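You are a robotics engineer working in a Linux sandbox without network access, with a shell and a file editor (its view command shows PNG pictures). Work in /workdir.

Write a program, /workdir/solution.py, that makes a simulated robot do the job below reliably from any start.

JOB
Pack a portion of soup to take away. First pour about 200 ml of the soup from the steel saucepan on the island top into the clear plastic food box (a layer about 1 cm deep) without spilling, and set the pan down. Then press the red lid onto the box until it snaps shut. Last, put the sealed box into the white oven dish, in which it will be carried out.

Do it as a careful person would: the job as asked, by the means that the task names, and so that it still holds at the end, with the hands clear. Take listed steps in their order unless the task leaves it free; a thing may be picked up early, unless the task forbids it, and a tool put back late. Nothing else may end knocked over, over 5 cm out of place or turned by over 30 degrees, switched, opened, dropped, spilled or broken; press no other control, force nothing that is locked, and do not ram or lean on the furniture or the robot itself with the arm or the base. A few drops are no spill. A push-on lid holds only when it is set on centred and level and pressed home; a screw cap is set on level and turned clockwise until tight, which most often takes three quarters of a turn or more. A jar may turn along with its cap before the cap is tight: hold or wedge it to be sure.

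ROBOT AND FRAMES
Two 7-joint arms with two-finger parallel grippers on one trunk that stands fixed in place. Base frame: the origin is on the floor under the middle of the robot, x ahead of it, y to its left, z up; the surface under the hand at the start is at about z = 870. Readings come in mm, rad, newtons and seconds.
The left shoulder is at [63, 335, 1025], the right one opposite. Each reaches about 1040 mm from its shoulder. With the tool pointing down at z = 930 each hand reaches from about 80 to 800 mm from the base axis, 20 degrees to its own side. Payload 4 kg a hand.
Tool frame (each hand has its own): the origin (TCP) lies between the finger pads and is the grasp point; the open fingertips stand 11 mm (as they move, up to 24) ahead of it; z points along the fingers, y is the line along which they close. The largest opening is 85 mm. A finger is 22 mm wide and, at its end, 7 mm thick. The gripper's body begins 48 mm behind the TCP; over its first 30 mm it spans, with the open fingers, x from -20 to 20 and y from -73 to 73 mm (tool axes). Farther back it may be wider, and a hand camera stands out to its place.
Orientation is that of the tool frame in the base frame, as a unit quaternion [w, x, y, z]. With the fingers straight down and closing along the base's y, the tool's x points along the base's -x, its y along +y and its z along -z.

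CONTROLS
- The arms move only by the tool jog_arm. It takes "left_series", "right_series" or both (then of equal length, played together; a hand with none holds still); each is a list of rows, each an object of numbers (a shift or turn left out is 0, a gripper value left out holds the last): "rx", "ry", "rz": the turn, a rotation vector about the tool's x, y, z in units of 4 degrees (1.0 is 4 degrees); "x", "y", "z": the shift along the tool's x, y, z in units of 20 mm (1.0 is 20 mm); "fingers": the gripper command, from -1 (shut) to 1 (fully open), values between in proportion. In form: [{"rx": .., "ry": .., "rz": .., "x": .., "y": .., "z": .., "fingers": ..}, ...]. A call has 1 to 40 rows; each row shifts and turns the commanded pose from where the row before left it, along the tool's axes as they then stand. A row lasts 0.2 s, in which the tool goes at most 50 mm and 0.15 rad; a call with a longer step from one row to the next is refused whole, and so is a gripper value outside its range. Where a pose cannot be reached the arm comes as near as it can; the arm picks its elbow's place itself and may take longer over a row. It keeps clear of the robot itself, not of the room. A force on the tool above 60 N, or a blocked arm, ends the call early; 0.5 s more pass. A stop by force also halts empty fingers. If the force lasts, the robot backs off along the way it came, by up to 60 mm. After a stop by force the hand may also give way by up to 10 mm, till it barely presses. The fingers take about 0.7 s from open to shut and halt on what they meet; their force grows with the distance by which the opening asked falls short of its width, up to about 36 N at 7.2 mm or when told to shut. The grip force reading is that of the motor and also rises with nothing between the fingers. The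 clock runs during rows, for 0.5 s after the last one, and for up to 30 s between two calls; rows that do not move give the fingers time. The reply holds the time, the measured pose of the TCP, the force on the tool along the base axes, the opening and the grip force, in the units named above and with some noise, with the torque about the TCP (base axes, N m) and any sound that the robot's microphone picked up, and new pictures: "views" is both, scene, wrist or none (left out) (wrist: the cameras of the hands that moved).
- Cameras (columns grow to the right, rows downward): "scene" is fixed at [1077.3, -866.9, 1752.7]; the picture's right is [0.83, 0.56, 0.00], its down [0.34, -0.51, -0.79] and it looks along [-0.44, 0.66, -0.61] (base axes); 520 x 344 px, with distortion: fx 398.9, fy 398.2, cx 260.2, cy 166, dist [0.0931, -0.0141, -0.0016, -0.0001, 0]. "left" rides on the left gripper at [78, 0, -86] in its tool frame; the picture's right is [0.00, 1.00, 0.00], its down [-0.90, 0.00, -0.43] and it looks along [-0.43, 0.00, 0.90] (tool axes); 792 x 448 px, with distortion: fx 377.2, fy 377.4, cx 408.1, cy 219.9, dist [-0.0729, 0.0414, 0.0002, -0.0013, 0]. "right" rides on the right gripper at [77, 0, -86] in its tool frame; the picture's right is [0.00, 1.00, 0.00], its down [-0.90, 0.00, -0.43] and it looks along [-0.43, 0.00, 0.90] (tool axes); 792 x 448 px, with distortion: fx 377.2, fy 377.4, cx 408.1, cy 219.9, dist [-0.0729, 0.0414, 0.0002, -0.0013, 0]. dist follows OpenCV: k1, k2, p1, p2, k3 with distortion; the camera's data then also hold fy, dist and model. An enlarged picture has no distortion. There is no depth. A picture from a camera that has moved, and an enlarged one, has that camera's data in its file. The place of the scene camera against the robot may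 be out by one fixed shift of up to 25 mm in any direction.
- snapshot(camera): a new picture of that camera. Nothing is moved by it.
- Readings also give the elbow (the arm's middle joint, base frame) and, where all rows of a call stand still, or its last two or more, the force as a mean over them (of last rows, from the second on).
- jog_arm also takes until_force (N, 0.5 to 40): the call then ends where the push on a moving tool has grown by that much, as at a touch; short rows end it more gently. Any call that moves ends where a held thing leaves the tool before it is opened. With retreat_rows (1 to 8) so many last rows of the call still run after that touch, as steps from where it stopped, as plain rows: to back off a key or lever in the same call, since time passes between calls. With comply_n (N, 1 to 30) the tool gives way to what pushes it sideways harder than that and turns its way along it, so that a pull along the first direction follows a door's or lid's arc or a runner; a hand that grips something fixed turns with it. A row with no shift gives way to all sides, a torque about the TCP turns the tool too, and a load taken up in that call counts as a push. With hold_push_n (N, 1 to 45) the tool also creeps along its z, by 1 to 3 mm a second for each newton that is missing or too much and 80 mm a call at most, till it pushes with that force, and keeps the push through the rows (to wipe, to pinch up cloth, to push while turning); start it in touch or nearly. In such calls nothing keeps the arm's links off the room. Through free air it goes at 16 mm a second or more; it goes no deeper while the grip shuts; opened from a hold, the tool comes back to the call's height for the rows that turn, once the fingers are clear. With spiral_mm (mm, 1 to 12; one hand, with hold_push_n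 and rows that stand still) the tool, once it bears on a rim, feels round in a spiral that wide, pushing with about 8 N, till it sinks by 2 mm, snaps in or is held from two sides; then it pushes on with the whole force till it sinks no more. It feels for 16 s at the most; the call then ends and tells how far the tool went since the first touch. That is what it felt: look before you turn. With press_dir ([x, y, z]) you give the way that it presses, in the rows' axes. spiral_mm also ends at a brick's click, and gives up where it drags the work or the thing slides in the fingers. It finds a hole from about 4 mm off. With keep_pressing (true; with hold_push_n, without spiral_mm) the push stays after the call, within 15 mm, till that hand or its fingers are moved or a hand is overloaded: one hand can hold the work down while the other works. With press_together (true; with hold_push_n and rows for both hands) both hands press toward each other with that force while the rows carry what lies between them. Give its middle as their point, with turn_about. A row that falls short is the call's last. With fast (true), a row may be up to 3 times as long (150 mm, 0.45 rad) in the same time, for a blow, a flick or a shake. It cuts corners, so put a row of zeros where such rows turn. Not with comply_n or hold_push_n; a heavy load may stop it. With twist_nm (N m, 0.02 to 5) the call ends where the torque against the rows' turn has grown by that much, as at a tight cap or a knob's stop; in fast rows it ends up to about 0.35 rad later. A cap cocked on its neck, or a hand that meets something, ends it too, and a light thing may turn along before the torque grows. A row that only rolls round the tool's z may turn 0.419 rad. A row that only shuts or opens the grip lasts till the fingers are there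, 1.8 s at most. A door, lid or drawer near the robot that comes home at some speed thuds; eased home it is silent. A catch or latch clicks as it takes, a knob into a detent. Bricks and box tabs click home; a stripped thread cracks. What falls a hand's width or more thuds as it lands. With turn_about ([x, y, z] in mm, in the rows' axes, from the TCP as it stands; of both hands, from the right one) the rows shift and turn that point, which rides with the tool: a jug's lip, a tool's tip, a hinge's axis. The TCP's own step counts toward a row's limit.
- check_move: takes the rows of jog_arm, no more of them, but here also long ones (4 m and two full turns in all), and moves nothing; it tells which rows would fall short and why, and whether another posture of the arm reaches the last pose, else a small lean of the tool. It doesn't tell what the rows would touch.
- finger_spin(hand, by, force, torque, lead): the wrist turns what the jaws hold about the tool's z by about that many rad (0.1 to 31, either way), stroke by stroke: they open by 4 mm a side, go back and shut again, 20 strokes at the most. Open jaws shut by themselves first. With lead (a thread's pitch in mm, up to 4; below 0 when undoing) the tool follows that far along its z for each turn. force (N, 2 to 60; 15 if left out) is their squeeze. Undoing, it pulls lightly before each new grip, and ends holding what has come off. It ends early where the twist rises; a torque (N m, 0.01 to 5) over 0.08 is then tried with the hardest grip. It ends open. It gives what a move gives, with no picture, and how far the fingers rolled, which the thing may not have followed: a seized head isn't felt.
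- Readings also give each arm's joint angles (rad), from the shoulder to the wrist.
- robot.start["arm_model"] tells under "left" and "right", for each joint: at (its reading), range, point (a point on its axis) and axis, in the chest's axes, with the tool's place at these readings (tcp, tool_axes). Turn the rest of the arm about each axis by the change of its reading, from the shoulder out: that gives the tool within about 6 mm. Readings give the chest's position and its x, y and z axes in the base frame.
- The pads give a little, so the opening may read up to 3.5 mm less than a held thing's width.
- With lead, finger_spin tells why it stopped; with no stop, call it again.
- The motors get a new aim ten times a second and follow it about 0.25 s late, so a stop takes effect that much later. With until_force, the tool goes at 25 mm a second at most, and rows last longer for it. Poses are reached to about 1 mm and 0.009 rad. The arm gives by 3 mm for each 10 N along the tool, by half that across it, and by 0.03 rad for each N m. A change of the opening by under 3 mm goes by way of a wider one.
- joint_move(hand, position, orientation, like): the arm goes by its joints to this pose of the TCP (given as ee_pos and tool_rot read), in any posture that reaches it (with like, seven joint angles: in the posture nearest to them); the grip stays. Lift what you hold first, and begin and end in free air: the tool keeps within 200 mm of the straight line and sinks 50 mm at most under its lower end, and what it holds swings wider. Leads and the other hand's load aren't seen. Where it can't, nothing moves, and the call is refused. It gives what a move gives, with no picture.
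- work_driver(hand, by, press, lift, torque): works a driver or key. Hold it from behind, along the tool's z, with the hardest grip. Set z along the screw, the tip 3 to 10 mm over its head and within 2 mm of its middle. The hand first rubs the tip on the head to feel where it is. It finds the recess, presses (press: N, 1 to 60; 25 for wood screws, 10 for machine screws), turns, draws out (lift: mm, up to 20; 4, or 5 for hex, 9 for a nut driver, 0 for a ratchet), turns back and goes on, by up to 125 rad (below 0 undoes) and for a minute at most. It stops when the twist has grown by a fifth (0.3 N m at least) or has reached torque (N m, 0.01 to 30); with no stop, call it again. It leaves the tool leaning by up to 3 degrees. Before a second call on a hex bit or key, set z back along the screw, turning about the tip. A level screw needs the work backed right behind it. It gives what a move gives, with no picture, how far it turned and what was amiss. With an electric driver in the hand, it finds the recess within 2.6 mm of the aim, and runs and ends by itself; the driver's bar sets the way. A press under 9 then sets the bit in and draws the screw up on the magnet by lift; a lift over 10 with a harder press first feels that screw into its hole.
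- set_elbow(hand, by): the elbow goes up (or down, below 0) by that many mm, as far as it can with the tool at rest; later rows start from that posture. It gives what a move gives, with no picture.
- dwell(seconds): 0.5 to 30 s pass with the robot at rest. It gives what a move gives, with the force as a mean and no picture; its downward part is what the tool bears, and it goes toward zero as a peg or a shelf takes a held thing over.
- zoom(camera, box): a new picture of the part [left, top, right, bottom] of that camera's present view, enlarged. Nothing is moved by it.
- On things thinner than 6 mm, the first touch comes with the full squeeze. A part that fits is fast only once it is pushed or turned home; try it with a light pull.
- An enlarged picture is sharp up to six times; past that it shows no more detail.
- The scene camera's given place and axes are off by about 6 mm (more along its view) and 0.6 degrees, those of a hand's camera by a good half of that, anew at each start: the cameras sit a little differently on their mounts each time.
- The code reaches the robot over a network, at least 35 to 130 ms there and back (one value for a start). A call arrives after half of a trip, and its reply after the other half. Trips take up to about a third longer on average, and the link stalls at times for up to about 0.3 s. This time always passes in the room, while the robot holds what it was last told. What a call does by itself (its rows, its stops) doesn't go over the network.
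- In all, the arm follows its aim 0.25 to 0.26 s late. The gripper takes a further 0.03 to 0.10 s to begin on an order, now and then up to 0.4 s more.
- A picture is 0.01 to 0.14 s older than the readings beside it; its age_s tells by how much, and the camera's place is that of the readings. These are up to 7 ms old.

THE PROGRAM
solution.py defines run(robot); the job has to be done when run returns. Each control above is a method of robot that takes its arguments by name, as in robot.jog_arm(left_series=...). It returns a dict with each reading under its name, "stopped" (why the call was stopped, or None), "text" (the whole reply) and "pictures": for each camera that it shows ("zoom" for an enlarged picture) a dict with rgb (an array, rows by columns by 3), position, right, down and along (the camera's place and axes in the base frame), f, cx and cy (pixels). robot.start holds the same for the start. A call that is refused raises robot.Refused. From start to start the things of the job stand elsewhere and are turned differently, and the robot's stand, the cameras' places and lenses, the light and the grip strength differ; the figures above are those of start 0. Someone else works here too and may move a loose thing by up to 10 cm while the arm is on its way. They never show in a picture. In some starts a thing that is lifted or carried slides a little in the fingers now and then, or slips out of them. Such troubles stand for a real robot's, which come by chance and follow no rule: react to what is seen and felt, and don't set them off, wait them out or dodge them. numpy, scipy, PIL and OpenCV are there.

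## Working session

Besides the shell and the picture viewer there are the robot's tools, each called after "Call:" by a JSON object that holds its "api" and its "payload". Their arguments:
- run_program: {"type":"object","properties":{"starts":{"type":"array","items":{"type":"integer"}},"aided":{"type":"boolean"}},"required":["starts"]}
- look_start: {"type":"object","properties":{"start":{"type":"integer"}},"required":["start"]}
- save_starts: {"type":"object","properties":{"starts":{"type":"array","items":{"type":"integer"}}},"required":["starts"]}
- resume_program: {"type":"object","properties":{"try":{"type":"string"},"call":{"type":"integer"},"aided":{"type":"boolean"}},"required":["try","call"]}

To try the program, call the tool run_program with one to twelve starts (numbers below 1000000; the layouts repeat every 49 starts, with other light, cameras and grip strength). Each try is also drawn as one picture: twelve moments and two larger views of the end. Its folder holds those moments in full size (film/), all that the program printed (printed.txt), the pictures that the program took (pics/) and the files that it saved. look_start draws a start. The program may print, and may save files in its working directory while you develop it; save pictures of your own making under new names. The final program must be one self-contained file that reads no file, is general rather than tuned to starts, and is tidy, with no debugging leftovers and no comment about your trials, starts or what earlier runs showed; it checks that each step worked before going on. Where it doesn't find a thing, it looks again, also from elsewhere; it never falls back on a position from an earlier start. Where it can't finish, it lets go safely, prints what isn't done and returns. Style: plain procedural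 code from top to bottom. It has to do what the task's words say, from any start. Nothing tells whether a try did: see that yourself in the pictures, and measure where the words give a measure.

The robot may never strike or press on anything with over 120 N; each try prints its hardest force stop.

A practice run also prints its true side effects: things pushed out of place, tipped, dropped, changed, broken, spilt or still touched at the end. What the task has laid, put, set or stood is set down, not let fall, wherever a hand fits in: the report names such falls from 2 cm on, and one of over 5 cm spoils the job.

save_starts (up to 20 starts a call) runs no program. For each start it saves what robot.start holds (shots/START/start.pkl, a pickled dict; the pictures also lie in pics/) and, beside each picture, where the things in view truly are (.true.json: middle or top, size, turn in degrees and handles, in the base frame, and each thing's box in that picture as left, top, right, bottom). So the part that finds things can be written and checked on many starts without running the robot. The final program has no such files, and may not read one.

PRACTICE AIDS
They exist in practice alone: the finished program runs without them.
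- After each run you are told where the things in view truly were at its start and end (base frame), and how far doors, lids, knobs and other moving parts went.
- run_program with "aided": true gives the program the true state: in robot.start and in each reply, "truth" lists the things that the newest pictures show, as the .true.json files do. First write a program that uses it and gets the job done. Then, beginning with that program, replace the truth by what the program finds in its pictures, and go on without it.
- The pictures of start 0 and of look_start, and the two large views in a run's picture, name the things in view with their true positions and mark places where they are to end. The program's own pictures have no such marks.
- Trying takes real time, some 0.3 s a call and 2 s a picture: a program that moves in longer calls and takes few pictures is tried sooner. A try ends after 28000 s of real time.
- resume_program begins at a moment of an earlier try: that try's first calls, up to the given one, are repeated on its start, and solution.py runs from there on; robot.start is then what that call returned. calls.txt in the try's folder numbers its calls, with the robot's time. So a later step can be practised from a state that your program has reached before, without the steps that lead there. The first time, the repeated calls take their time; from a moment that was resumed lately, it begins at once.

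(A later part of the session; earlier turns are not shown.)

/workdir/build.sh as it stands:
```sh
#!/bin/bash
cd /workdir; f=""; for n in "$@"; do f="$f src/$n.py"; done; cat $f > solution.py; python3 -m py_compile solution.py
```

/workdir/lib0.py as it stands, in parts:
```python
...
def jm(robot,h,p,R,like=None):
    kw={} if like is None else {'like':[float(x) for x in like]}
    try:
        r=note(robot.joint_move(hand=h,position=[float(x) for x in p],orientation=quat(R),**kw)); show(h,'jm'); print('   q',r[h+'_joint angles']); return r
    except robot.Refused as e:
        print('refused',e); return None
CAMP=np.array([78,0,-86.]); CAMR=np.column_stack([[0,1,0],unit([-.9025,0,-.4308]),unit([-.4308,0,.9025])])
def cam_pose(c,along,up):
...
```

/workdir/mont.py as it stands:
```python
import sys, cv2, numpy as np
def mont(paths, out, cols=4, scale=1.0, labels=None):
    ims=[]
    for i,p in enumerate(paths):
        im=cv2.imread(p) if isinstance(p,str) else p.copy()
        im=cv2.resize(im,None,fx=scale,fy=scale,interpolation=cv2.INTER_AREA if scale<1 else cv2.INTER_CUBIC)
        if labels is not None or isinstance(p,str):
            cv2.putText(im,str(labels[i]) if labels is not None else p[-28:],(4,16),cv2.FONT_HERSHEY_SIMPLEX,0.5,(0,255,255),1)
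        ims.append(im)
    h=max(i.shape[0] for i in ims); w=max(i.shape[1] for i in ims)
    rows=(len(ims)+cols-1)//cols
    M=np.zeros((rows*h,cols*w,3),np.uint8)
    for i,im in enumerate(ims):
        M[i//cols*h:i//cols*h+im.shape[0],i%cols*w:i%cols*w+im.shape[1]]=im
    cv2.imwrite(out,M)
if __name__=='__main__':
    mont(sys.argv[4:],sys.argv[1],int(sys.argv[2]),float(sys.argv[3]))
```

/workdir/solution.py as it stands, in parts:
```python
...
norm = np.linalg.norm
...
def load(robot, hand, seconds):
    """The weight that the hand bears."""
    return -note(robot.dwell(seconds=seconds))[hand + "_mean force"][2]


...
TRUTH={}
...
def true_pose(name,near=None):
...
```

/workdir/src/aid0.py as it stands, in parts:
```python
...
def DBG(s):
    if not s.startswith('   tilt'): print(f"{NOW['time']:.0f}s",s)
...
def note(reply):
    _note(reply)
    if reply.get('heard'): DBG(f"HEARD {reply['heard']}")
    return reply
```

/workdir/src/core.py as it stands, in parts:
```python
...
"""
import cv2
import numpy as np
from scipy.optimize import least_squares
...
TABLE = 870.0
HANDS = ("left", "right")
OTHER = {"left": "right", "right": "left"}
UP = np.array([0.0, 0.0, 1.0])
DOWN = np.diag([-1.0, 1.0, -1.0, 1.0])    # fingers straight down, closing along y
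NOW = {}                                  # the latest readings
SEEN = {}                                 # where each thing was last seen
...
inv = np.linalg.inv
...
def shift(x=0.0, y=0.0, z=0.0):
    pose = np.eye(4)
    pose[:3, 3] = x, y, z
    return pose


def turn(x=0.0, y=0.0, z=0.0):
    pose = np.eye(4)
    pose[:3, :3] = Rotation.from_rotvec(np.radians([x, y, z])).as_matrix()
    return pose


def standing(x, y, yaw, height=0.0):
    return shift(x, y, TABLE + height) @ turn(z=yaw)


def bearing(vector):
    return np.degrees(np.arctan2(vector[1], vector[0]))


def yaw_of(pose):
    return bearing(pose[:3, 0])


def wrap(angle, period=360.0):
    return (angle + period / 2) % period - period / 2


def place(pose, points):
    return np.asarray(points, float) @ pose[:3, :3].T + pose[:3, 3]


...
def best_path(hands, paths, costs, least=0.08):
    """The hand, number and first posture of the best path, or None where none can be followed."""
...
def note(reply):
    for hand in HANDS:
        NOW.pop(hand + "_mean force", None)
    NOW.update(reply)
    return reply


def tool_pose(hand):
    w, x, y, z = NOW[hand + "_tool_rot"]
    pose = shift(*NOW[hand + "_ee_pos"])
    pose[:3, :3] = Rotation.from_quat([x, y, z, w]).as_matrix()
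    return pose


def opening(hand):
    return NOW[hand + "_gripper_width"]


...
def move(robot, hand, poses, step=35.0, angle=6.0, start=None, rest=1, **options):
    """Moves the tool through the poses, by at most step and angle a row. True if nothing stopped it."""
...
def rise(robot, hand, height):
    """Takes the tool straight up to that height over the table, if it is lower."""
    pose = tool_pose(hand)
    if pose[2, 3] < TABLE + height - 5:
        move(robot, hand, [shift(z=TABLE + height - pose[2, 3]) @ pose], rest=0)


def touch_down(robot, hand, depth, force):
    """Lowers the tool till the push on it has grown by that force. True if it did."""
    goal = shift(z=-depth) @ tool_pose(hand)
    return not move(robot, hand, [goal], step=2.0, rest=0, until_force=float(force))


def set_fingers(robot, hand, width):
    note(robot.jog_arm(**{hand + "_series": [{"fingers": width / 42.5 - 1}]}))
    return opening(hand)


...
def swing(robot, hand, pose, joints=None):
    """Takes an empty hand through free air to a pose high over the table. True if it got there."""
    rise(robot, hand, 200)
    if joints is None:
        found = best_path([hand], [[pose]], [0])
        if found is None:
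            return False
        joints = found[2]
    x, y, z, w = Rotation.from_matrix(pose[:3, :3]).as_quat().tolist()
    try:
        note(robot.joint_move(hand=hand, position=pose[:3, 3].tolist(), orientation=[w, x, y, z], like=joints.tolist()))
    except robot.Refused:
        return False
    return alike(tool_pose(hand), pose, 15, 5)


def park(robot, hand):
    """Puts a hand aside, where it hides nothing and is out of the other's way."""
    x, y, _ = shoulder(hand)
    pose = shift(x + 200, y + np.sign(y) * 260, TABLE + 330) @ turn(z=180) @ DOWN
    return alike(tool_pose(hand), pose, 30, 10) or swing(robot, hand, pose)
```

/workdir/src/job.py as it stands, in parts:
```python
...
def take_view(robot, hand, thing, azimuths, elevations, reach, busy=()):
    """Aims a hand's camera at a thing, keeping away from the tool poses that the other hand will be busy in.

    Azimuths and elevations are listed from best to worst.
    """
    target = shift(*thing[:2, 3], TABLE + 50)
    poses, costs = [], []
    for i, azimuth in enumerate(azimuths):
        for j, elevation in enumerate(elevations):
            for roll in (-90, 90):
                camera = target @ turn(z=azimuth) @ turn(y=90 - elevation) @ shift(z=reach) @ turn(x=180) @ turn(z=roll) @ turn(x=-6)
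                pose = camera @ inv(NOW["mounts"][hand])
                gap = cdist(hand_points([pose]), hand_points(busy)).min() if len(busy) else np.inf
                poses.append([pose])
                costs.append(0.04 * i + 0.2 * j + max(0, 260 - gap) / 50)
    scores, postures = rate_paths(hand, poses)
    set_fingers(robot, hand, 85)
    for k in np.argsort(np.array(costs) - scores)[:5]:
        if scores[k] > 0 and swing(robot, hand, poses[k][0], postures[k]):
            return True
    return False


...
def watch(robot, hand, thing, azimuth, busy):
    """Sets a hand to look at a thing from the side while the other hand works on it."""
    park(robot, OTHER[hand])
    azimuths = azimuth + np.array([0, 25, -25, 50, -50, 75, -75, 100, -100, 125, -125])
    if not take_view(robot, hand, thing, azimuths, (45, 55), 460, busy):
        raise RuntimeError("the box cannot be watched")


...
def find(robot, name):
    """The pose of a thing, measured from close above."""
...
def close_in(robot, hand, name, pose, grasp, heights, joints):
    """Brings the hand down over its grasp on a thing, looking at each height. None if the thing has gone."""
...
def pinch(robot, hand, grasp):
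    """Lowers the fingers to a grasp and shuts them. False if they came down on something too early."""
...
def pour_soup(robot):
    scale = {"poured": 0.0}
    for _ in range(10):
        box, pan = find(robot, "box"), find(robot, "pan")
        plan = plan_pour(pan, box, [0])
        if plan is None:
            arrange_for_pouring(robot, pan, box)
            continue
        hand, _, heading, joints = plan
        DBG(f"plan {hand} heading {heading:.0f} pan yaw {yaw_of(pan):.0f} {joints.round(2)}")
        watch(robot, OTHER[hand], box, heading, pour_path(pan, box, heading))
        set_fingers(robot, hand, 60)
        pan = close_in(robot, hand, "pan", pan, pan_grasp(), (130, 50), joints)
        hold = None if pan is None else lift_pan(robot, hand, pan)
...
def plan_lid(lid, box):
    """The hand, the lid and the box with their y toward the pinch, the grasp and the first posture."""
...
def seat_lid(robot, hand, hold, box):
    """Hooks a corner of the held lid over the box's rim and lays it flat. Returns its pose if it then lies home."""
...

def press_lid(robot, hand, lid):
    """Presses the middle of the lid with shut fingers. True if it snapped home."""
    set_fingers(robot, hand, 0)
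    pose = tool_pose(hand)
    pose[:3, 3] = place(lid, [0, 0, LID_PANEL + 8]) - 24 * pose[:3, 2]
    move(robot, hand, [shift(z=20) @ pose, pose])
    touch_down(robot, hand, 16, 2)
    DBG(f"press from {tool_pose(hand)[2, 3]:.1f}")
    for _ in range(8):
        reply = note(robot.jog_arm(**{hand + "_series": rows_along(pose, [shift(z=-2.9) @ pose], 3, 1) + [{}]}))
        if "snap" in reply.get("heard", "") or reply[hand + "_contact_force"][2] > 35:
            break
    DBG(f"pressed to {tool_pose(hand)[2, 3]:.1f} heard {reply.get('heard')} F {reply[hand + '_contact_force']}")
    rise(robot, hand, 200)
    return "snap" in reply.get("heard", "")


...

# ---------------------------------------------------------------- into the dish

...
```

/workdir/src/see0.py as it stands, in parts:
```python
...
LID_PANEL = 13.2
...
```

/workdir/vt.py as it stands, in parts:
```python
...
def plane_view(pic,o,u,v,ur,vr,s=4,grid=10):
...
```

```bash
cd /workdir && python3 - <<'EOF'
s=open('/workdir/src/core.py').read()
s=s.replace('''    NOW.update(reply)
    return reply''','''    NOW.update(reply)
    for sound in re.findall("snap|pop", str(reply.get("heard"))):
        NOW["sealed"] = sound == "snap"
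    return reply''').replace("import cv2\n","import re\n\nimport cv2\n").replace('NOW = {}                                  # the latest readings','NOW = {"sealed": False}                   # the latest readings, and what the lid\'s sounds have told')
s=s.replace('''    except robot.Refused:
        return False''','''    except robot.Refused as e:
        DBG(f"refused {hand} {str(e)[:150]}")
        return False''')
open('/workdir/src/core.py','w').write(s)
s=open('/workdir/src/job.py').read()
a=s.index("def press_lid"); b=s.index("# ---------------------------------------------------------------- into the dish")
s=s[:a]+'''def press_lid(robot, lid):
    """Presses the middle of the lid with shut fingers till it snaps home."""
    middle = place(lid, [0, 0, LID_PANEL])
    leans = [(lean, toward, spin) for lean in (0, 20, 40, 55) for toward in (-30, 0, 30) for spin in (0, 90, 180, 270)]
    poses = [shift(*middle) @ turn(z=bearing(middle) + toward) @ turn(y=-lean) @ shift(z=24) @ turn(z=spin) @ DOWN
             for lean, toward, spin in leans]
    found = best_path(HANDS, [[shift(z=130) @ pose, pose] for pose in poses], [lean / 50 for lean, _, _ in leans])
    if found is None:
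        raise RuntimeError("the lid is out of reach")
    hand, pose = found[0], poses[found[1]]
    park(robot, OTHER[hand])
    set_fingers(robot, hand, 0)
    if swing(robot, hand, shift(z=130) @ pose, found[2]) and move(robot, hand, [shift(z=25) @ pose]):
        if touch_down(robot, hand, 38, 2):
            DBG(f"press from {tool_pose(hand)[2, 3]:.1f}")
            for _ in range(8):
                move(robot, hand, [shift(z=-2.9) @ tool_pose(hand)])
                if NOW[hand + "_contact_force"][2] > (12 if NOW["sealed"] else 35):
                    break
            DBG(f"pressed to {tool_pose(hand)[2, 3]:.1f} F {NOW[hand + '_contact_force']}")
    rise(robot, hand, 200)


def put_lid_on(robot, lid, box):
    """Takes the lid by its ridge and seats it on the box. Returns its pose there, or None."""
    hand, lid, box, grasp, joints, path = plan_lid(lid, box)
    DBG(f"lid plan {hand} {joints.round(2)}")
    watch(robot, OTHER[hand], box, yaw_of(box) - 90, path)
    set_fingers(robot, hand, 34)
    lid = close_in(robot, hand, "lid", lid, grasp, (150, 70), joints)
    seated = None
    if lid is not None and pinch(robot, hand, lid @ grasp) and 9 < opening(hand) < 15:
        seated = seat_lid(robot, hand, inv(grasp), box)
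        if seated is None and opening(hand) > 8:
            move(robot, hand, [shift(z=100) @ lid @ grasp, shift(z=10) @ lid @ grasp], step=20, angle=5)
            touch_down(robot, hand, 20, 1.5)
        move(robot, hand, [shift(z=1.5) @ tool_pose(hand)])
    set_fingers(robot, hand, 34)
    rise(robot, hand, 200)
    return seated


def seal_box(robot):
    for _ in range(6):
        lid = find(robot, "lid")
        on_box = lid[2, 3] > TABLE + 35
        if on_box and lid[2, 2] > 0.99:
            press_lid(robot, lid)
        if not NOW["sealed"]:
            seated = put_lid_on(robot, lid, SEEN["box"] if on_box else find(robot, "box"))
            if seated is not None:
                SEEN["lid"] = seated
                press_lid(robot, seated)
        if NOW["sealed"]:
            return
    raise RuntimeError("the lid did not snap shut")


'''+s[b:]
s=s.replace('''    for _ in range(10):
        lid, dish = find''','''    for _ in range(10):
        if not NOW["sealed"]:
            seal_box(robot)
        lid, dish = find''')
s=s.replace("for k in np.argsort(np.array(costs) - scores)[:5]:","for k in np.argsort(np.array(costs) - scores)[:12]:")
open('/workdir/src/job.py','w').write(s)
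EOF
./build.sh core see0 aid0 job
```

```text
(no output)
```

Call:
{"api": "run_program", "payload": {"starts": [21,25,0,8,16,38], "aided": true}}

```text
start 21: the program ran to its end; ended at 374 s after 182 calls; force stops 0; side effects: none; picture: runs/038_start21/film.png
truly, at the start (base frame, mm): saucepan middle [570.0, -653.0, 919.0], turned -154.0 degrees; food box middle [741.0, -214.0, 900.0], turned -180.0 degrees; oven dish middle [726.0, 125.0, 900.0], turned 83.0 degrees; lid middle [440.0, 270.0, 883.0], turned 180.0 degrees
truly, at the end (base frame, mm): saucepan middle [506.0, -522.0, 919.0], turned -120.0 degrees; food box middle [620.0, -214.0, 900.0], turned -180.0 degrees; oven dish middle [726.0, 125.0, 900.0], turned 83.0 degrees
41s draw box [-120.    0.]
41s slide box right grasp 3
72s slid w 8.3 F [0.1, -0.4, 2.2] None
84s plan right heading 66 pan yaw 26 [-0.7  0.6  0.4  1.3 -0.9  1.4  1.7]
106s    rel pitch 51.5 w 22.4 g 13.3
109s    rel pitch 42.6 w 20.6 g 23.2
117s    rel pitch 40.8 w 20.5 g 22.7
168s    rel pitch 34.9 w 20.4 g 23.0
174s dosed {'poured': 5.910000000000001, 'full': 11.97}
196s lid plan right [ 0.9  0.9 -0.2  0.4  0.2  1.8 -1. ]
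208s refused right it found no way there; nothing moved
228s lid plan right [ 0.9  0.9 -0.2  0.4  0.2  1.8 -1. ]
234s refused left it found no way there; nothing moved
240s refused right it found no way there; nothing moved
260s lid plan right [ 0.9  0.9 -0.2  0.4  0.2  1.8 -1. ]
265s refused left it found no way there; nothing moved
272s refused right it found no way there; nothing moved
291s lid plan right [ 0.9  0.9 -0.2  0.4  0.2  1.8 -1. ]
296s refused left it found no way there; nothing moved
303s refused right it found no way there; nothing moved
322s lid plan right [ 0.9  0.9 -0.2  0.4  0.2  1.8 -1. ]
328s refused left it found no way there; nothing moved
335s refused right it found no way there; nothing moved
355s lid plan right [ 0.9  0.9 -0.2  0.4  0.2  1.8 -1. ]
360s refused left it found no way there; nothing moved
367s refused right it found no way there; nothing moved
Not done: sealing the box, putting the box into the dish (the lid did not snap shut).

start 25: the program ran to its end; ended at 63 s after 31 calls; force stops 0; side effects: none; picture: runs/038_start25/film.png
truly, at the start (base frame, mm): saucepan middle [551.0, -659.0, 919.0], turned 12.0 degrees; food box middle [548.0, -239.0, 900.0], turned -80.0 degrees; oven dish middle [850.0, -28.0, 900.0], turned 10.0 degrees; lid middle [440.0, 220.0, 883.0], turned 180.0 degrees
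truly, at the end (base frame, mm): saucepan middle [497.0, -598.0, 919.0], turned 81.0 degrees; food box middle [548.0, -239.0, 900.0], turned -80.0 degrees; oven dish middle [850.0, -28.0, 900.0], turned 10.0 degrees
26s twist pan by 80
26s slide pan right grasp 8
46s slid w 9.9 F [1.3, -0.8, 3.4] None
57s plan right heading -59 pan yaw -99 [-0.   0.4  0.1  1.5  0.7  1.3 -1.8]
63s refused left it found no way there; nothing moved
63s refused left it found no way there; nothing moved
Not done: pouring the soup, sealing the box, putting the box into the dish (the box cannot be watched).

start 0: the program ran to its end; ended at 381 s after 198 calls; force stops 0; side effects: none; picture: runs/038_start0/film.png
truly, at the start (base frame, mm): saucepan middle [480.0, -446.0, 919.0], turned -134.0 degrees; food box middle [522.0, -12.0, 900.0], turned -88.0 degrees; oven dish middle [909.0, 31.0, 900.0], turned -129.0 degrees; lid middle [390.0, 270.0, 883.0], turned 180.0 degrees
truly, at the end (base frame, mm): saucepan middle [480.0, -448.0, 919.0], turned -134.0 degrees; food box middle [922.0, 21.0, 906.0], turned 51.0 degrees; oven dish middle [909.0, 31.0, 900.0], turned -129.0 degrees
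24s plan right heading 86 pan yaw 46 [-0.6  0.2  0.3  1.8 -0.8  1.3  1.9]
45s    rel pitch 51.4 w 22.3 g 26.5
113s dosed {'poured': 1.9299999999999997, 'full': 12.06}
149s lid plan left [-0.7  0.  -0.6  1.8  0.   1.3  0. ]
194s lid plan left [-0.2  0.  -0.1  1.8 -0.   1.3  0.1]
231s lid height 52.6 tcp 959.4
256s press from 959.1
259s HEARD snap
260s pressed to 957.5 F [-2.6, -2.2, 16.1]
279s arrange box [0. 0.] twist 75
279s slide lid left grasp 0
299s slid w 12.0 F [-0.9, 1.2, 4.3] None
322s pack plan left goal [ 0. -6.] -0 [-0.1  0.7 -0.1  1.3 -1.   1.6  0.5]
337s clamped 20.3
342s    lid tilt 2 off [ 0.  -1.6  2.7] boxtilt 2
342s box weight 3.45 w 20.3 [0.28, -0.08, 0.01] sag [0. 0. 0.]
349s    lid tilt 3 off [-0.1 -1.7  3.1] boxtilt 3
349s carried True None w 20.3
361s box touched at -5.3 stopped in row 4 (left hand): the force on the tool changed by as much as was asked; the commanded pose now lies on the row's line, as far along as the tool got
363s hand on rim
368s released F [2.8, -3.1, 2.2] None
377s in dish [  0.4 -16.4  56.5] [0. 0. 0.]

start 8: the program ran to its end; ended at 323 s after 154 calls; force stops 0; side effects: none; picture: runs/038_start8/film.png
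truly, at the start (base frame, mm): saucepan middle [616.0, -355.0, 919.0], turned 162.0 degrees; food box middle [474.0, -48.0, 900.0], turned 141.0 degrees; oven dish middle [977.0, 5.0, 900.0], turned -105.0 degrees; lid middle [390.0, 220.0, 883.0], turned 180.0 degrees
truly, at the end (base frame, mm): saucepan middle [610.0, -354.0, 919.0], turned 161.0 degrees; food box middle [989.0, 4.0, 906.0], turned -105.0 degrees; oven dish middle [977.0, 5.0, 900.0], turned -105.0 degrees
29s plan right heading 102 pan yaw -18 [ 0.5  0.1  0.4  1.9  0.4  0.5 -0.7]
53s    rel pitch 51.4 w 22.7 g 30.9
123s dosed {'poured': 1.9400000000000013, 'full': 11.96}
174s lid plan left [-0.1  0.  -0.2  1.8  0.   1.3 -0.1]
212s lid height 52.8 tcp 959.6
234s press from 959.0
237s HEARD snap
238s pressed to 957.6 F [-3.4, 3.0, 15.3]
261s pack plan left goal [ 0. -6.] -0 [-0.1  1.1 -0.8  0.7 -0.4  1.8  0.2]
276s clamped 19.9
281s    lid tilt 1 off [ 0.4 -2.4 -2.1] boxtilt 1
281s box weight 3.56 w 19.9 [0.23, -0.18, 0.0] sag [0. 0. 0.]
293s    lid tilt 2 off [-0.2 -2.9 -3.3] boxtilt 2
293s carried True None w 19.9
304s box touched at 4.9 stopped in row 39 (left hand): the force on the tool changed by as much as was asked; the commanded pose now lies on the row's line, as far along as the tool got
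310s released F [4.1, -2.1, 3.4] None
320s in dish [  2.1 -11.8  56.5] [0. 0. 0.]

start 16: the program ran to its end; ended at 32 s after 16 calls; force stops 0; side effects: none; picture: runs/038_start16/film.png
truly, at the start (base frame, mm): saucepan middle [611.0, 226.0, 919.0], turned -156.0 degrees; food box middle [346.0, 353.0, 900.0], turned -52.0 degrees; oven dish middle [535.0, 901.0, 900.0], turned 22.0 degrees; lid middle [120.0, 502.0, 883.0], turned -135.0 degrees
truly, at the end (base frame, mm): saucepan middle [611.0, 226.0, 919.0], turned -156.0 degrees; food box middle [346.0, 353.0, 900.0], turned -52.0 degrees; oven dish middle [535.0, 901.0, 900.0], turned 22.0 degrees; lid middle [120.0, 502.0, 883.0], turned -135.0 degrees
27s plan left heading 84 pan yaw 24 [ 0.5  0.3 -0.   1.7  0.7  0.9 -1.4]
32s refused right it found no way there; nothing moved
32s refused right it found no way there; nothing moved
32s refused right it found no way there; nothing moved
Not done: pouring the soup, sealing the box, putting the box into the dish (the box cannot be watched).

start 38: the program ran to its end; ended at 393 s after 194 calls; force stops 0; side effects: none; picture: runs/038_start38/film.png
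truly, at the start (base frame, mm): saucepan middle [445.0, -297.0, 919.0], turned -90.0 degrees; food box middle [540.0, 100.0, 900.0], turned -51.0 degrees; oven dish middle [883.0, 255.0, 900.0], turned -147.0 degrees; lid middle [440.0, 320.0, 883.0], turned 180.0 degrees
truly, at the end (base frame, mm): saucepan middle [411.0, -138.0, 919.0], turned 115.0 degrees; food box middle [891.0, 243.0, 906.0], turned 33.0 degrees; oven dish middle [883.0, 255.0, 900.0], turned -147.0 degrees
24s twist pan by -160
24s slide pan right grasp 13
49s slid w 6.4 F [-1.0, 0.8, 5.2] None
73s plan left heading -65 pan yaw -65 [ 0.6  0.2 -0.2  1.8 -0.3  0.5  0.6]
96s    rel pitch 51.6 w 22.7 g 33.5
175s dosed {'poured': 1.9100000000000001, 'full': 12.07}
219s lid plan left [-0.9  0.2 -0.9  1.6  0.2  1.3 -0. ]
264s lid height 53.1 tcp 959.5
287s HEARD snap
287s press from 959.1
290s pressed to 958.9 F [-4.6, 2.7, 15.0]
305s arrange box [0. 0.] twist 45
305s slide lid left grasp 2
326s slid w 11.9 F [-0.3, 0.6, 2.9] None
336s pack plan left goal [ 0. -6.] 0 [-0.6  0.7 -0.4  1.3 -0.7  1.6  0.5]
350s clamped 20.1
355s    lid tilt 0 off [-0.8 -1.8 -0.7] boxtilt 0
355s box weight 3.36 w 20.1 [0.28, -0.04, 0.01] sag [0. 0. 0.]
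362s    lid tilt 1 off [-0.5 -1.3 -0.7] boxtilt 1
362s carried True None w 20.1
373s box touched at 1.4 stopped in row 40 (left hand): the force on the tool changed by as much as was asked; the commanded pose now lies on the row's line, as far along as the tool got
376s hand on rim
380s released F [0.8, -3.5, 2.4] None
389s in dish [  0.2 -14.4  58.5] [0. 0. 0.]
```

```bash
cd /workdir && cat > pourlog.py <<'EOF'
import pickle,glob,sys
exec(open('solution.py').read())
for r in sys.argv[1:]:
    print(r)
    for f in sorted(glob.glob(f'runs/{r}/log*.pkl')):
        d=pickle.load(open(f,'rb'))
        if d['tag']!='hold pan': continue
        NOW.clear(); NOW.update(d['now']); TRUTH.update(d['truth']); h=d['camera']; pan=true_pose('pan'); ho=inv(tool_pose(h))@pan
        tp=inv(pan)@tool_pose(h)
        print(f"{f[-7:-4]} t{NOW['time']:.1f} tilt {np.degrees(np.arccos(pan[2,2])):.1f}/{TRUTH['saucepan']['tilt']} tool {np.degrees(np.arctan2(-tool_pose(h)[2,2],tool_pose(h)[:2,2]@pan[:2,0]/norm(pan[:2,0]))):.1f} rel {np.degrees(np.arctan2(ho[0,0],ho[2,0])):.1f} tcp {tp[:3,3]} w{opening(h)} g{NOW[h+'_finger_force']} F{NOW.get(h+'_mean force',[0,0,0])[2]} M{norm(NOW[h+'_torque']):.2f}")
EOF
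python3 pourlog.py 038_start21 038_start8 036_start2
```

```text
038_start21
014 t105.6 tilt 0.0/0 tool 51.5 rel 51.5 tcp [-116.9   -0.2   60.6] w22.4 g13.3 F0.29 M0.21
015 t109.3 tilt 12.7/14 tool 55.3 rel 42.6 tcp [-115.2   -2.1   75.9] w20.6 g23.2 F-11.83 M1.16
016 t117.0 tilt 13.9/14 tool 54.8 rel 40.8 tcp [-117.8   -0.1   78.1] w20.5 g22.7 F-11.98 M1.15
018 t119.4 tilt 23.9/24 tool 64.9 rel 40.9 tcp [-118.1   -0.2   78.1] w20.5 g22.5 F-11.82 M1.19
020 t131.0 tilt 32.1/32 tool 73.0 rel 40.9 tcp [-118.5    0.5   78.3] w20.5 g23.2 F-12.16 M0.94
021 t133.1 tilt 33.3/33 tool 74.2 rel 40.9 tcp [-118.1    0.1   77.7] w20.5 g23.1 F-12.22 M0.88
022 t135.3 tilt 34.7/35 tool 75.7 rel 40.9 tcp [-118.1    0.3   78.5] w20.5 g22.9 F-11.86 M0.89
023 t137.4 tilt 36.4/37 tool 77.6 rel 41.2 tcp [-118.4    0.1   78.2] w20.5 g22.7 F-11.87 M0.90
024 t139.6 tilt 38.3/38 tool 79.0 rel 40.7 tcp [-118.7   -0.1   78.4] w20.5 g22.7 F-11.78 M0.84
025 t141.8 tilt 39.5/39 tool 80.4 rel 40.9 tcp [-118.8   -0.1   78.4] w20.5 g23.3 F-11.84 M0.80
026 t143.9 tilt 41.4/41 tool 81.8 rel 40.4 tcp [-119.     0.4   79. ] w20.5 g22.6 F-11.45 M0.73
027 t146.1 tilt 41.8/42 tool 82.6 rel 40.8 tcp [-119.1    0.3   78.3] w20.5 g22.4 F-11.3 M0.75
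028 t149.0 tilt 43.8/44 tool 84.4 rel 40.6 tcp [-119.     0.2   78.2] w20.5 g22.5 F-10.96 M0.68
029 t151.2 tilt 43.6/44 tool 84.4 rel 40.8 tcp [-119.4   -0.3   79.1] w20.5 g22.5 F-10.9 M0.65
030 t153.4 tilt 45.0/45 tool 85.4 rel 40.3 tcp [-119.    0.   79.] w20.5 g22.0 F-10.76 M0.61
031 t155.6 tilt 45.5/45 tool 86.0 rel 40.5 tcp [-119.7    0.3   79.1] w20.5 g22.7 F-10.49 M0.62
032 t157.7 tilt 45.4/45 tool 85.9 rel 40.5 tcp [-119.4    0.2   78.9] w20.5 g22.8 F-10.67 M0.55
033 t159.9 tilt 45.8/46 tool 86.4 rel 40.6 tcp [-119.1   -0.    79. ] w20.5 g22.7 F-10.3 M0.56
034 t162.0 tilt 46.3/46 tool 87.0 rel 40.8 tcp [-119.7    0.4   79. ] w20.5 g22.5 F-10.3 M0.57
035 t164.2 tilt 46.9/46 tool 87.2 rel 40.3 tcp [-119.3    0.5   79.1] w20.5 g22.5 F-9.9 M0.52
036 t167.8 tilt 29.3/29 tool 64.2 rel 34.9 tcp [-123.2    1.2   90.1] w20.4 g23.0 F-7.81 M0.43
038_start8
007 t53.0 tilt 0.0/0 tool 51.4 rel 51.4 tcp [-118.7    0.4   60.8] w22.7 g30.9 F0.49 M0.21
008 t57.1 tilt 4.4/4 tool 54.7 rel 50.3 tcp [-118.3   -0.4   61.7] w22.7 g30.2 F-11.9 M1.28
009 t70.8 tilt 11.9/12 tool 62.7 rel 50.8 tcp [-118.7   -0.2   61.1] w22.7 g30.3 F-11.67 M1.29
011 t72.9 tilt 23.7/24 tool 74.3 rel 50.6 tcp [-118.6    0.6   61.6] w22.7 g30.0 F-11.86 M1.14
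013 t84.2 tilt 31.8/32 tool 82.4 rel 50.7 tcp [-119.4   -0.2   61.3] w23.0 g30.3 F-11.79 M1.08
014 t86.3 tilt 33.3/33 tool 84.3 rel 51.0 tcp [-118.5    0.1   61.1] w23.0 g30.1 F-12.13 M1.06
015 t88.3 tilt 35.4/35 tool 86.0 rel 50.5 tcp [-119.     0.1   61.6] w23.0 g30.2 F-11.82 M1.01
016 t90.4 tilt 36.5/36 tool 87.2 rel 50.6 tcp [-118.6    0.5   61.1] w23.0 g30.2 F-11.6 M1.03
017 t92.5 tilt 38.0/38 tool 88.6 rel 50.6 tcp [-118.7    0.1   62. ] w23.0 g30.6 F-11.97 M0.93
018 t94.5 tilt 39.1/39 tool 89.7 rel 50.6 tcp [-118.5    0.2   61.7] w23.0 g30.1 F-11.83 M0.91
019 t96.6 tilt 40.9/41 tool 91.7 rel 50.7 tcp [-118.4    0.4   61.2] w23.0 g30.0 F-11.54 M0.87
020 t98.7 tilt 42.4/42 tool 93.1 rel 50.7 tcp [-118.2    0.3   61.3] w23.0 g30.0 F-11.16 M0.84
021 t100.7 tilt 43.1/43 tool 93.8 rel 50.7 tcp [-118.6    0.2   61.4] w23.0 g30.5 F-10.85 M0.80
022 t102.8 tilt 43.8/44 tool 94.5 rel 50.7 tcp [-118.8    0.4   61.7] w23.0 g30.2 F-10.78 M0.77
023 t104.9 tilt 44.3/44 tool 95.0 rel 50.7 tcp [-118.5    0.4   61. ] w23.0 g30.7 F-10.72 M0.77
024 t106.9 tilt 44.9/45 tool 95.7 rel 50.7 tcp [-118.6   -0.4   61.7] w23.0 g30.7 F-10.7 M0.76
025 t109.0 tilt 45.4/45 tool 96.3 rel 50.9 tcp [-118.8   -0.2   60.9] w23.0 g30.1 F-10.57 M0.72
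026 t111.1 tilt 45.9/46 tool 96.4 rel 50.5 tcp [-118.7    0.2   61.4] w23.0 g30.1 F-10.29 M0.71
027 t113.1 tilt 46.1/46 tool 96.9 rel 50.8 tcp [-118.5    0.1   61.1] w23.0 g29.9 F-10.0 M0.67
028 t116.7 tilt 24.0/24 tool 75.1 rel 51.1 tcp [-118.4    0.7   61. ] w23.0 g30.5 F-10.15 M0.98
029 t137.1 tilt 12.4/12 tool 63.0 rel 50.5 tcp [-118.5   -0.2   62.4] w23.3 g29.4 F-9.86 M1.04
030 t140.6 tilt 0.6/1 tool 51.4 rel 50.8 tcp [-118.4    0.8   61. ] w23.3 g30.6 F-10.18 M1.00
036_start2
007 t50.1 tilt 0.0/0 tool 51.3 rel 51.3 tcp [-118.7   -0.1   60.7] w22.4 g10.3 F0.41 M0.13
008 t53.4 tilt 13.7/14 tool 55.2 rel 41.5 tcp [-116.9    0.2   77. ] w20.9 g20.3 F-11.77 M1.27
009 t65.4 tilt 12.6/12 tool 53.7 rel 41.1 tcp [-117.9   -0.1   77.5] w20.9 g19.5 F-12.03 M1.19
011 t67.7 tilt 23.7/23 tool 64.9 rel 41.2 tcp [-118.2    0.1   77.9] w20.9 g20.0 F-12.1 M1.10
013 t79.2 tilt 32.1/32 tool 73.2 rel 41.1 tcp [-118.1   -0.3   77.9] w20.9 g19.4 F-11.98 M0.99
014 t81.4 tilt 33.6/33 tool 74.7 rel 41.1 tcp [-117.3    0.1   77.9] w20.9 g19.3 F-11.99 M0.93
015 t83.6 tilt 35.0/35 tool 76.1 rel 41.1 tcp [-117.7   -0.4   77.8] w20.9 g19.8 F-11.87 M0.90
016 t86.0 tilt 36.5/36 tool 77.6 rel 41.1 tcp [-117.1    0.4   77.7] w20.9 g19.9 F-11.97 M0.87
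017 t89.0 tilt 38.3/38 tool 79.1 rel 40.9 tcp [-117.4   -0.1   77.8] w20.9 g20.0 F-12.07 M0.88
018 t91.6 tilt 39.4/39 tool 80.2 rel 40.8 tcp [-117.8    0.5   78.1] w20.9 g19.5 F-11.88 M0.80
019 t93.6 tilt 40.7/40 tool 81.8 rel 41.1 tcp [-117.8    0.2   77.5] w20.9 g19.5 F-11.48 M0.80
020 t95.6 tilt 42.3/42 tool 83.4 rel 41.1 tcp [-117.4   -0.3   77.8] w20.9 g20.0 F-11.19 M0.74
021 t97.6 tilt 43.5/43 tool 84.3 rel 40.9 tcp [-117.5    0.1   78.1] w20.9 g20.0 F-11.01 M0.68
022 t99.7 tilt 43.6/43 tool 84.7 rel 41.1 tcp [-118.2    0.    77.5] w20.9 g19.6 F-10.83 M0.64
023 t101.7 tilt 44.1/44 tool 85.4 rel 41.3 tcp [-117.5    0.8   77.6] w20.9 g19.9 F-10.99 M0.60
024 t103.7 tilt 45.7/45 tool 86.4 rel 40.8 tcp [-117.5    0.4   77.7] w20.9 g19.8 F-10.43 M0.60
025 t105.7 tilt 44.7/45 tool 86.0 rel 41.3 tcp [-117.9   -0.3   78.1] w20.9 g19.6 F-10.67 M0.63
026 t107.7 tilt 46.3/46 tool 87.0 rel 40.7 tcp [-118.4   -0.1   78.2] w20.9 g19.8 F-10.17 M0.59
027 t109.8 tilt 46.3/46 tool 87.0 rel 40.7 tcp [-118.4   -0.1   78.2] w20.9 g19.4 F-10.22 M0.57
028 t111.8 tilt 45.9/45 tool 86.6 rel 40.7 tcp [-118.3   -0.    77.9] w20.9 g20.0 F-10.09 M0.58
029 t113.8 tilt 46.0/46 tool 87.3 rel 41.3 tcp [-118.1    0.5   77.9] w20.9 g19.5 F-10.03 M0.55
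030 t117.5 tilt 24.4/24 tool 65.5 rel 41.1 tcp [-118.5    0.5   78.2] w20.9 g19.9 F-10.42 M0.88
031 t136.4 tilt 12.6/12 tool 53.4 rel 40.8 tcp [-118.6   -0.    78.7] w20.9 g20.1 F-10.08 M1.01
032 t139.0 tilt 1.0/1 tool 41.7 rel 40.7 tcp [-118.6    0.2   78.8] w20.9 g19.9 F-10.52 M1.08
```

```bash
cd /workdir
cat > logs.py <<'EOF'
import pickle,glob
def logs(tag,runs='*',cam=None):
    out=[]
    for f in sorted(glob.glob(f'/workdir/runs/{runs}/log*.pkl')):
        if f.split('/')[-2]<'036': continue
        d=pickle.load(open(f,'rb'))
        if d['tag'].startswith(tag) and (cam is None or (d['camera']=='scene')==(cam=='scene')): d['f']=f.split('runs/')[1].replace('_start','s').replace('/log','-')[:-4]; out.append(d)
    return out
EOF
python3 - <<'EOF'
from logs import logs
from mont import mont
L=[]
for tag,idx in (('measure pan',[0,1,5,9]),('hold pan',[0,8,18,30]),('measure box',[0,1,2,14]),('held lid',[0,3]),('hold lid',[0,1])):
    l=logs(tag); L+=[l[i] for i in idx]
mont([d['pic']['rgb'][...,::-1] for d in L],'view/a.png',4,0.6,[d['f']+d['tag'] for d in L])
EOF
```

```text
(no output)
```

View /workdir/view/a.png

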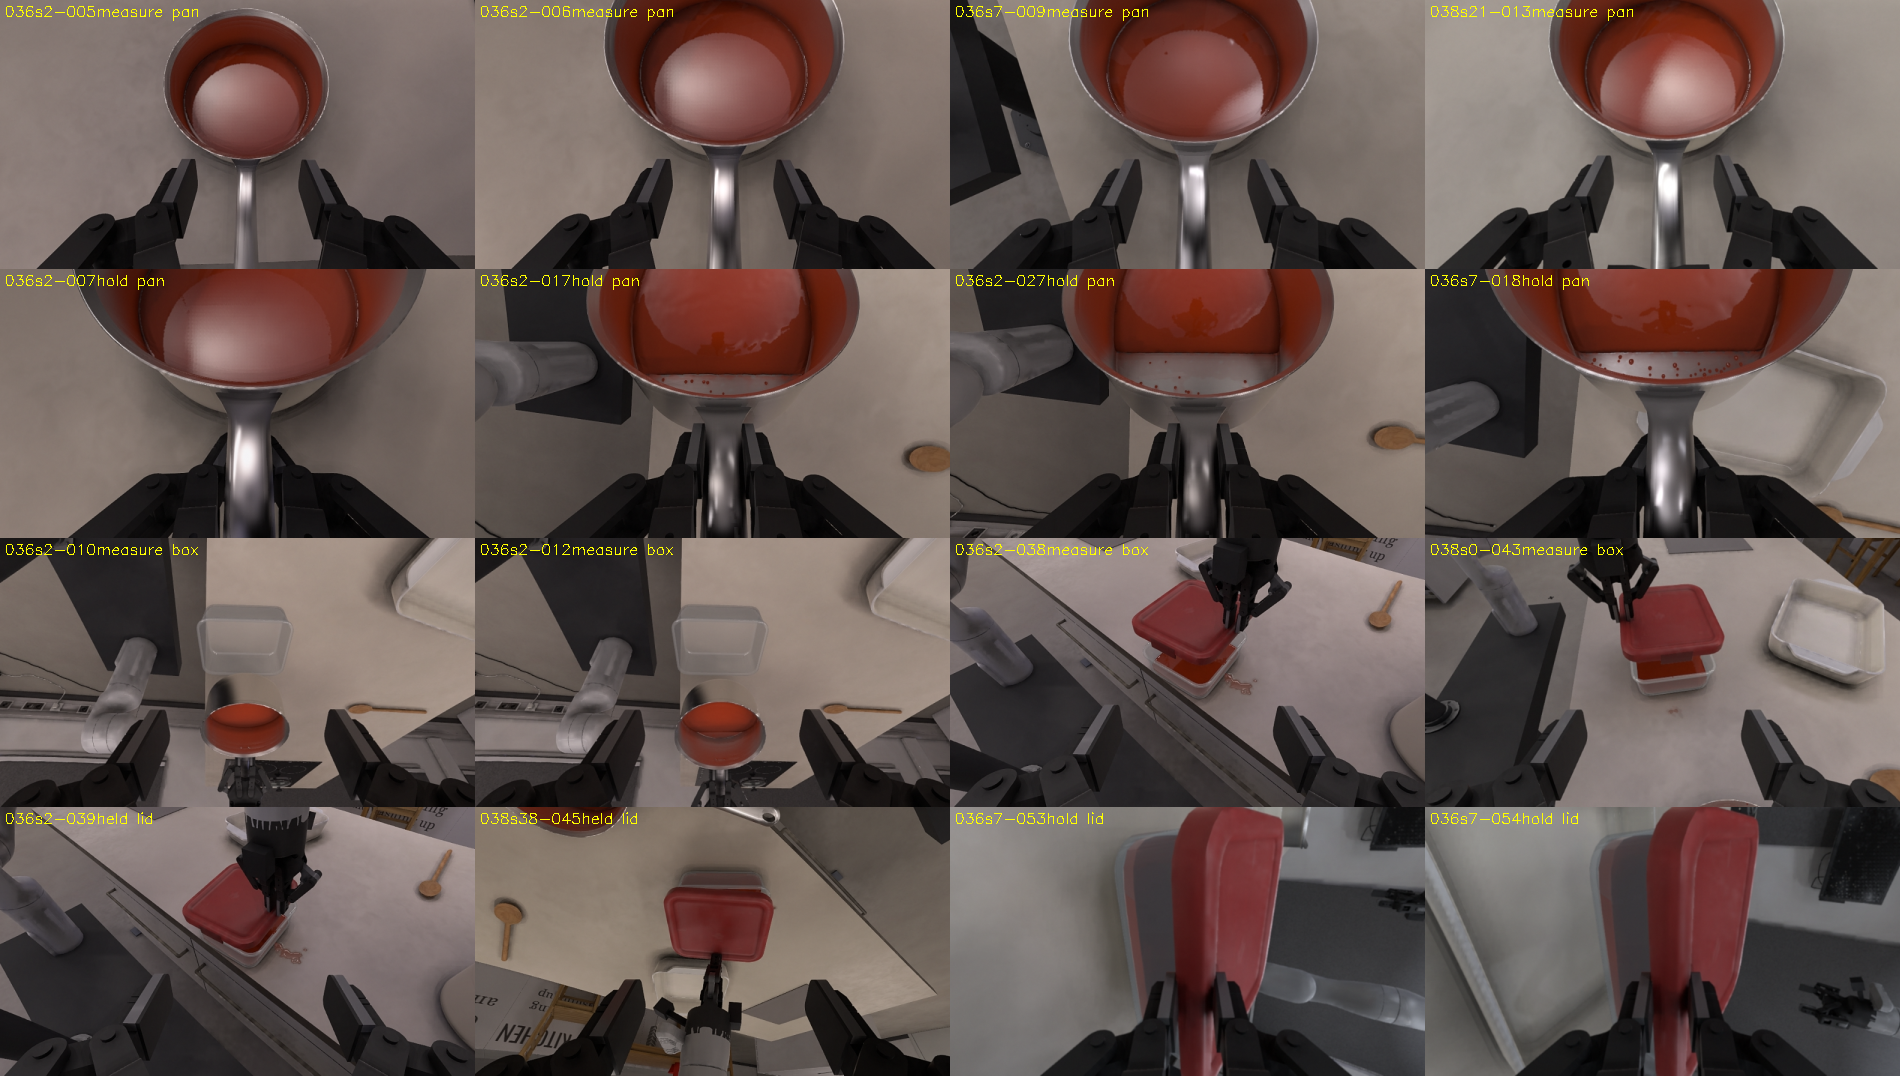

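```bash
cd /workdir && python3 - <<'EOF'
from logs import logs
from mont import mont
from vt import *
H={'036s2':98,'036s7':104,'038s0':86,'038s8':102,'038s21':66,'038s38':-65}
ims=[];lab=[]
for k,h in H.items():
    l=[d for d in logs('pick box','*','hand') if d['f'].startswith(k+'-')][-1]
    c=l['truth']['food box']['centre']; a=np.radians(h)
    ims.append(plane_view(l['pic'],[c[0],c[1],870],[np.cos(a),np.sin(a),0],[-np.sin(a),np.cos(a),0],(-220,140),(-130,130),s=1.7,grid=20)); lab.append(l['f'])
mont(ims,'view/a.png',3,1,lab)
EOF
```

```text
(no output)
```

View /workdir/view/a.png

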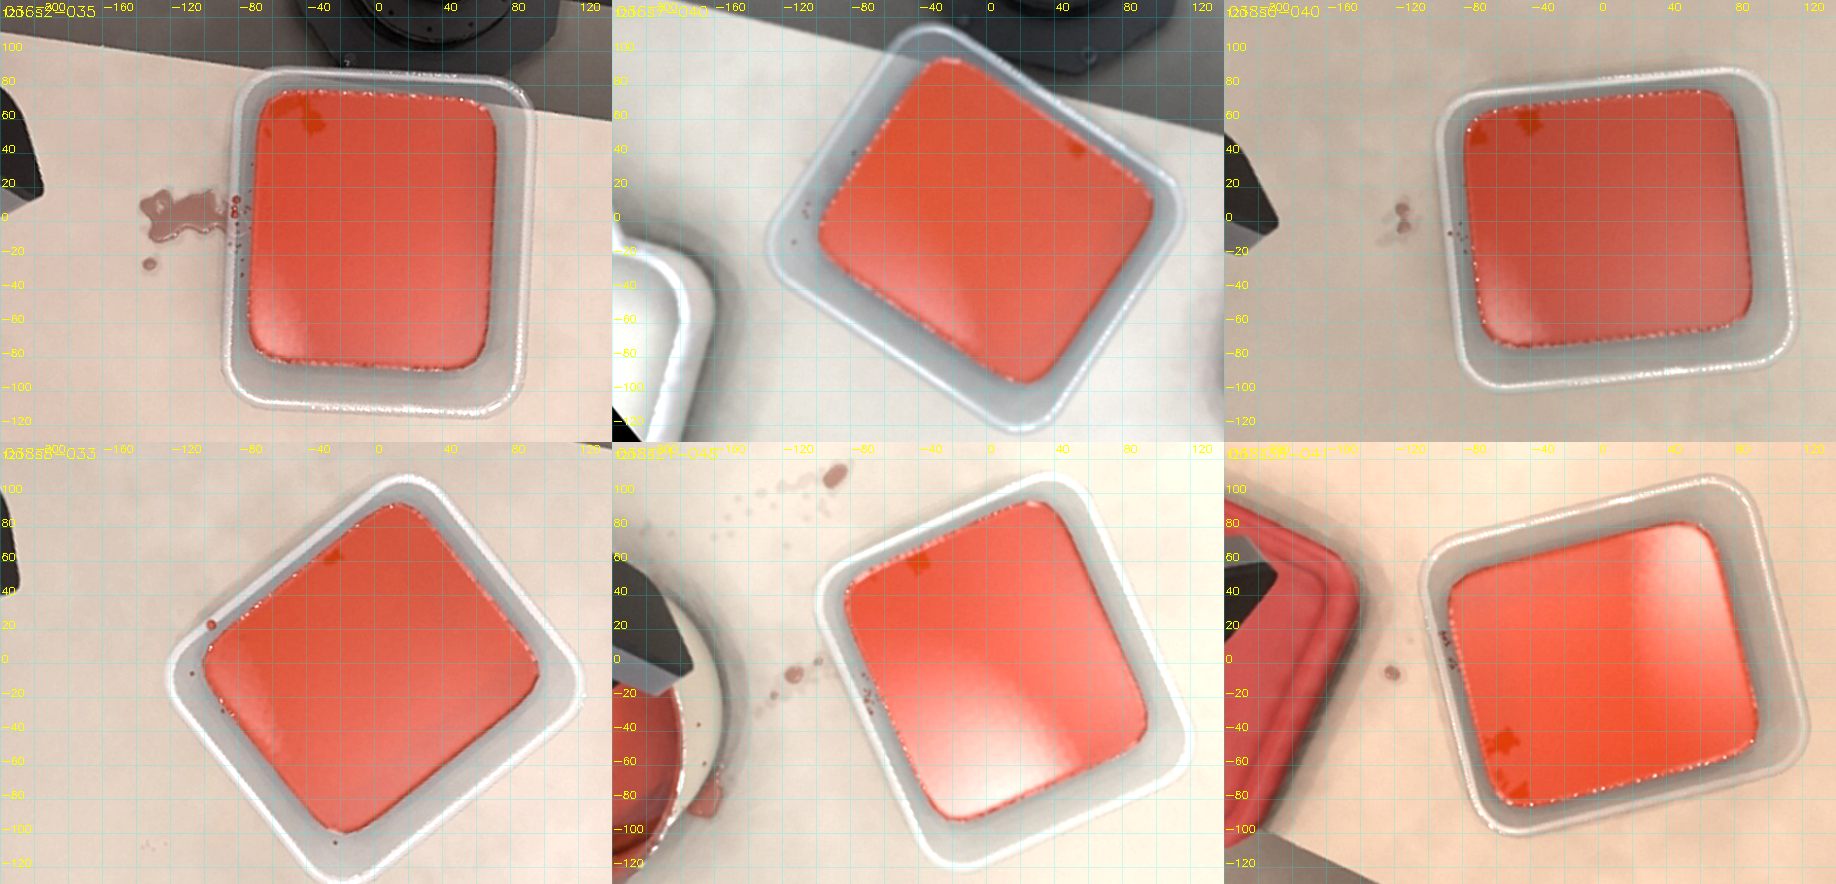

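```bash
cd /workdir && cat > src/see.py <<'EOF'


# ---------------------------------------------------------------- seeing

def trace(corners, step=6.0):
    """Evenly spaced points along a line, each with the level normal to its right."""
    corners = np.array(corners, float)
    run = np.concatenate([[0], np.cumsum(norm(np.diff(corners, axis=0), axis=1))])
    points, ahead = (np.column_stack([np.interp(np.arange(1, run[-1] - 1, step) + more, run, axis) for axis in corners.T])
                     for more in (0, 0.5))
    normals = np.cross(ahead - points, UP)
    return np.stack([points, normals / norm(normals, axis=1, keepdims=True)], axis=1)


def ring(length, width, radius, height):
    """The trace of a level rectangle with round corners."""
    angles = np.radians(np.arange(0.5, 361))
    spokes = np.column_stack([np.cos(angles), np.sin(angles)])
    corners = np.sign(spokes) * [length / 2 - radius, width / 2 - radius] + radius * spokes
    return trace(np.column_stack([corners, np.full(len(corners), height)]))


def camera_pose(picture):
    pose = shift(*picture["position"])
    pose[:3, :3] = np.column_stack([picture["right"], picture["down"], picture["along"]])
    return pose


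def straighten(picture):
    """A picture without distortion, and the matrix that projects the base frame into it."""
    lens = np.array([[picture["f"], 0, picture["cx"]], [0, picture.get("fy", picture["f"]), picture["cy"]], [0, 0, 1]])
    image = np.float32(picture["rgb"])
    if picture.get("dist") is not None:
        size = image.shape[1::-1]
        maps = cv2.initUndistortRectifyMap(lens, np.array(picture["dist"]), None, lens, size, cv2.CV_32FC1)
        image = cv2.remap(image, *maps, cv2.INTER_CUBIC, borderMode=cv2.BORDER_REPLICATE)
    return {"image": image.clip(0, 255), "projection": lens @ inv(camera_pose(picture))[:3],
            "eye": np.array(picture["position"]), "focal": picture["f"]}


def sample(image, homogeneous):
    """The image's values at rows of projected points; NaN where they lie outside it."""
    depth = np.maximum(homogeneous[..., 2], 1e-3)
    columns, rows = (np.float32(homogeneous[..., k] / depth).clip(-9, 9999) for k in (0, 1))
    return cv2.remap(image, columns, rows, cv2.INTER_LINEAR, borderValue=(np.nan,) * 4)
EOF
cat > vdev.py <<'EOF'
import pickle,glob,json,sys,time
exec(open('/workdir/src/core.py').read()); exec(open('/workdir/src/see.py').read())
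from logs import logs
from mont import mont
np.set_printoptions(precision=1, suppress=True, linewidth=200)
TN={'pan':'saucepan','box':'food box','lid':'lid','dish':'oven dish'}
def truth(d,name,near=None):
    t=d['truth'][TN[name]]; c=np.array(t['centre'],float)
    if name=='pan':
        v=np.array(t['handles'][0])-c; u=v[:2]/norm(v[:2]); yaw=bearing(-u)
        if t['tilt']<1: yaw=t['yaw']+180; tilt=0
        else: tilt=np.degrees(np.arctan2(v[2],norm(v[:2])))-18.2
        return shift(*c)@turn(z=yaw)@turn(y=tilt)@shift(83,0,-48.5)
    yaw=t['yaw']+180
    if near is not None: yaw=yaw_of(near)+wrap(yaw-yaw_of(near),180)
    if name=='lid':
        tilt=turn(y=-3.7 if abs(wrap(yaw-t['yaw']))>90 else 3.7) if c[2]<890 and t['tilt']>2 else np.eye(4)
        return shift(*c)@turn(z=yaw)@tilt@shift(z=-8.5)
    return standing(c[0],c[1],yaw)
def unroll(view,pose,tr,W=15,s=3):
    offs=np.arange(-W,W,1/s)
    n=len(tr); k=np.arange(0,n-1,0.125); P=np.stack([np.interp(k,np.arange(n),tr.reshape(n,6)[:,j]) for j in range(6)],1)
    pts=P[None,:,:3]+offs[::-1,None,None]*P[None,:,3:]
    M=view['projection']@pose
    im=np.nan_to_num(sample(view['image'],pts@M[:,:3].T+M[:,3]))
    im=(im*1.35).clip(0,255).astype(np.uint8)[...,::-1].copy(); im[W*s,::12]=(0,255,0); im[-1]=0
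    return im
EOF
python3 - <<'EOF'
exec(open('vdev.py').read())
ims=[];lab=[]
def add(l,name,tr):
    for d in l: ims.append(cv2.resize(unroll(straighten(d['pic']),truth(d,name),tr),(930,90))); lab.append(d['f']+d['tag'])
b=ring(177,157,26,61)
add(logs('pick box','*','hand')[2:16:2],'box',b); add(logs('measure box')[0::4][:7],'box',b)
add(logs('pick dish','*','hand')[0::2][:4],'dish',ring(294,218,32,60))
add(logs('measure pan')[0::5][:4],'pan',ring(178,178,89,97)); add(logs('hold pan')[3::50][:4],'pan',ring(178,178,89,97))
mont(ims,'view/a.png',2,1,lab)
EOF
```

```text
(no output)
```

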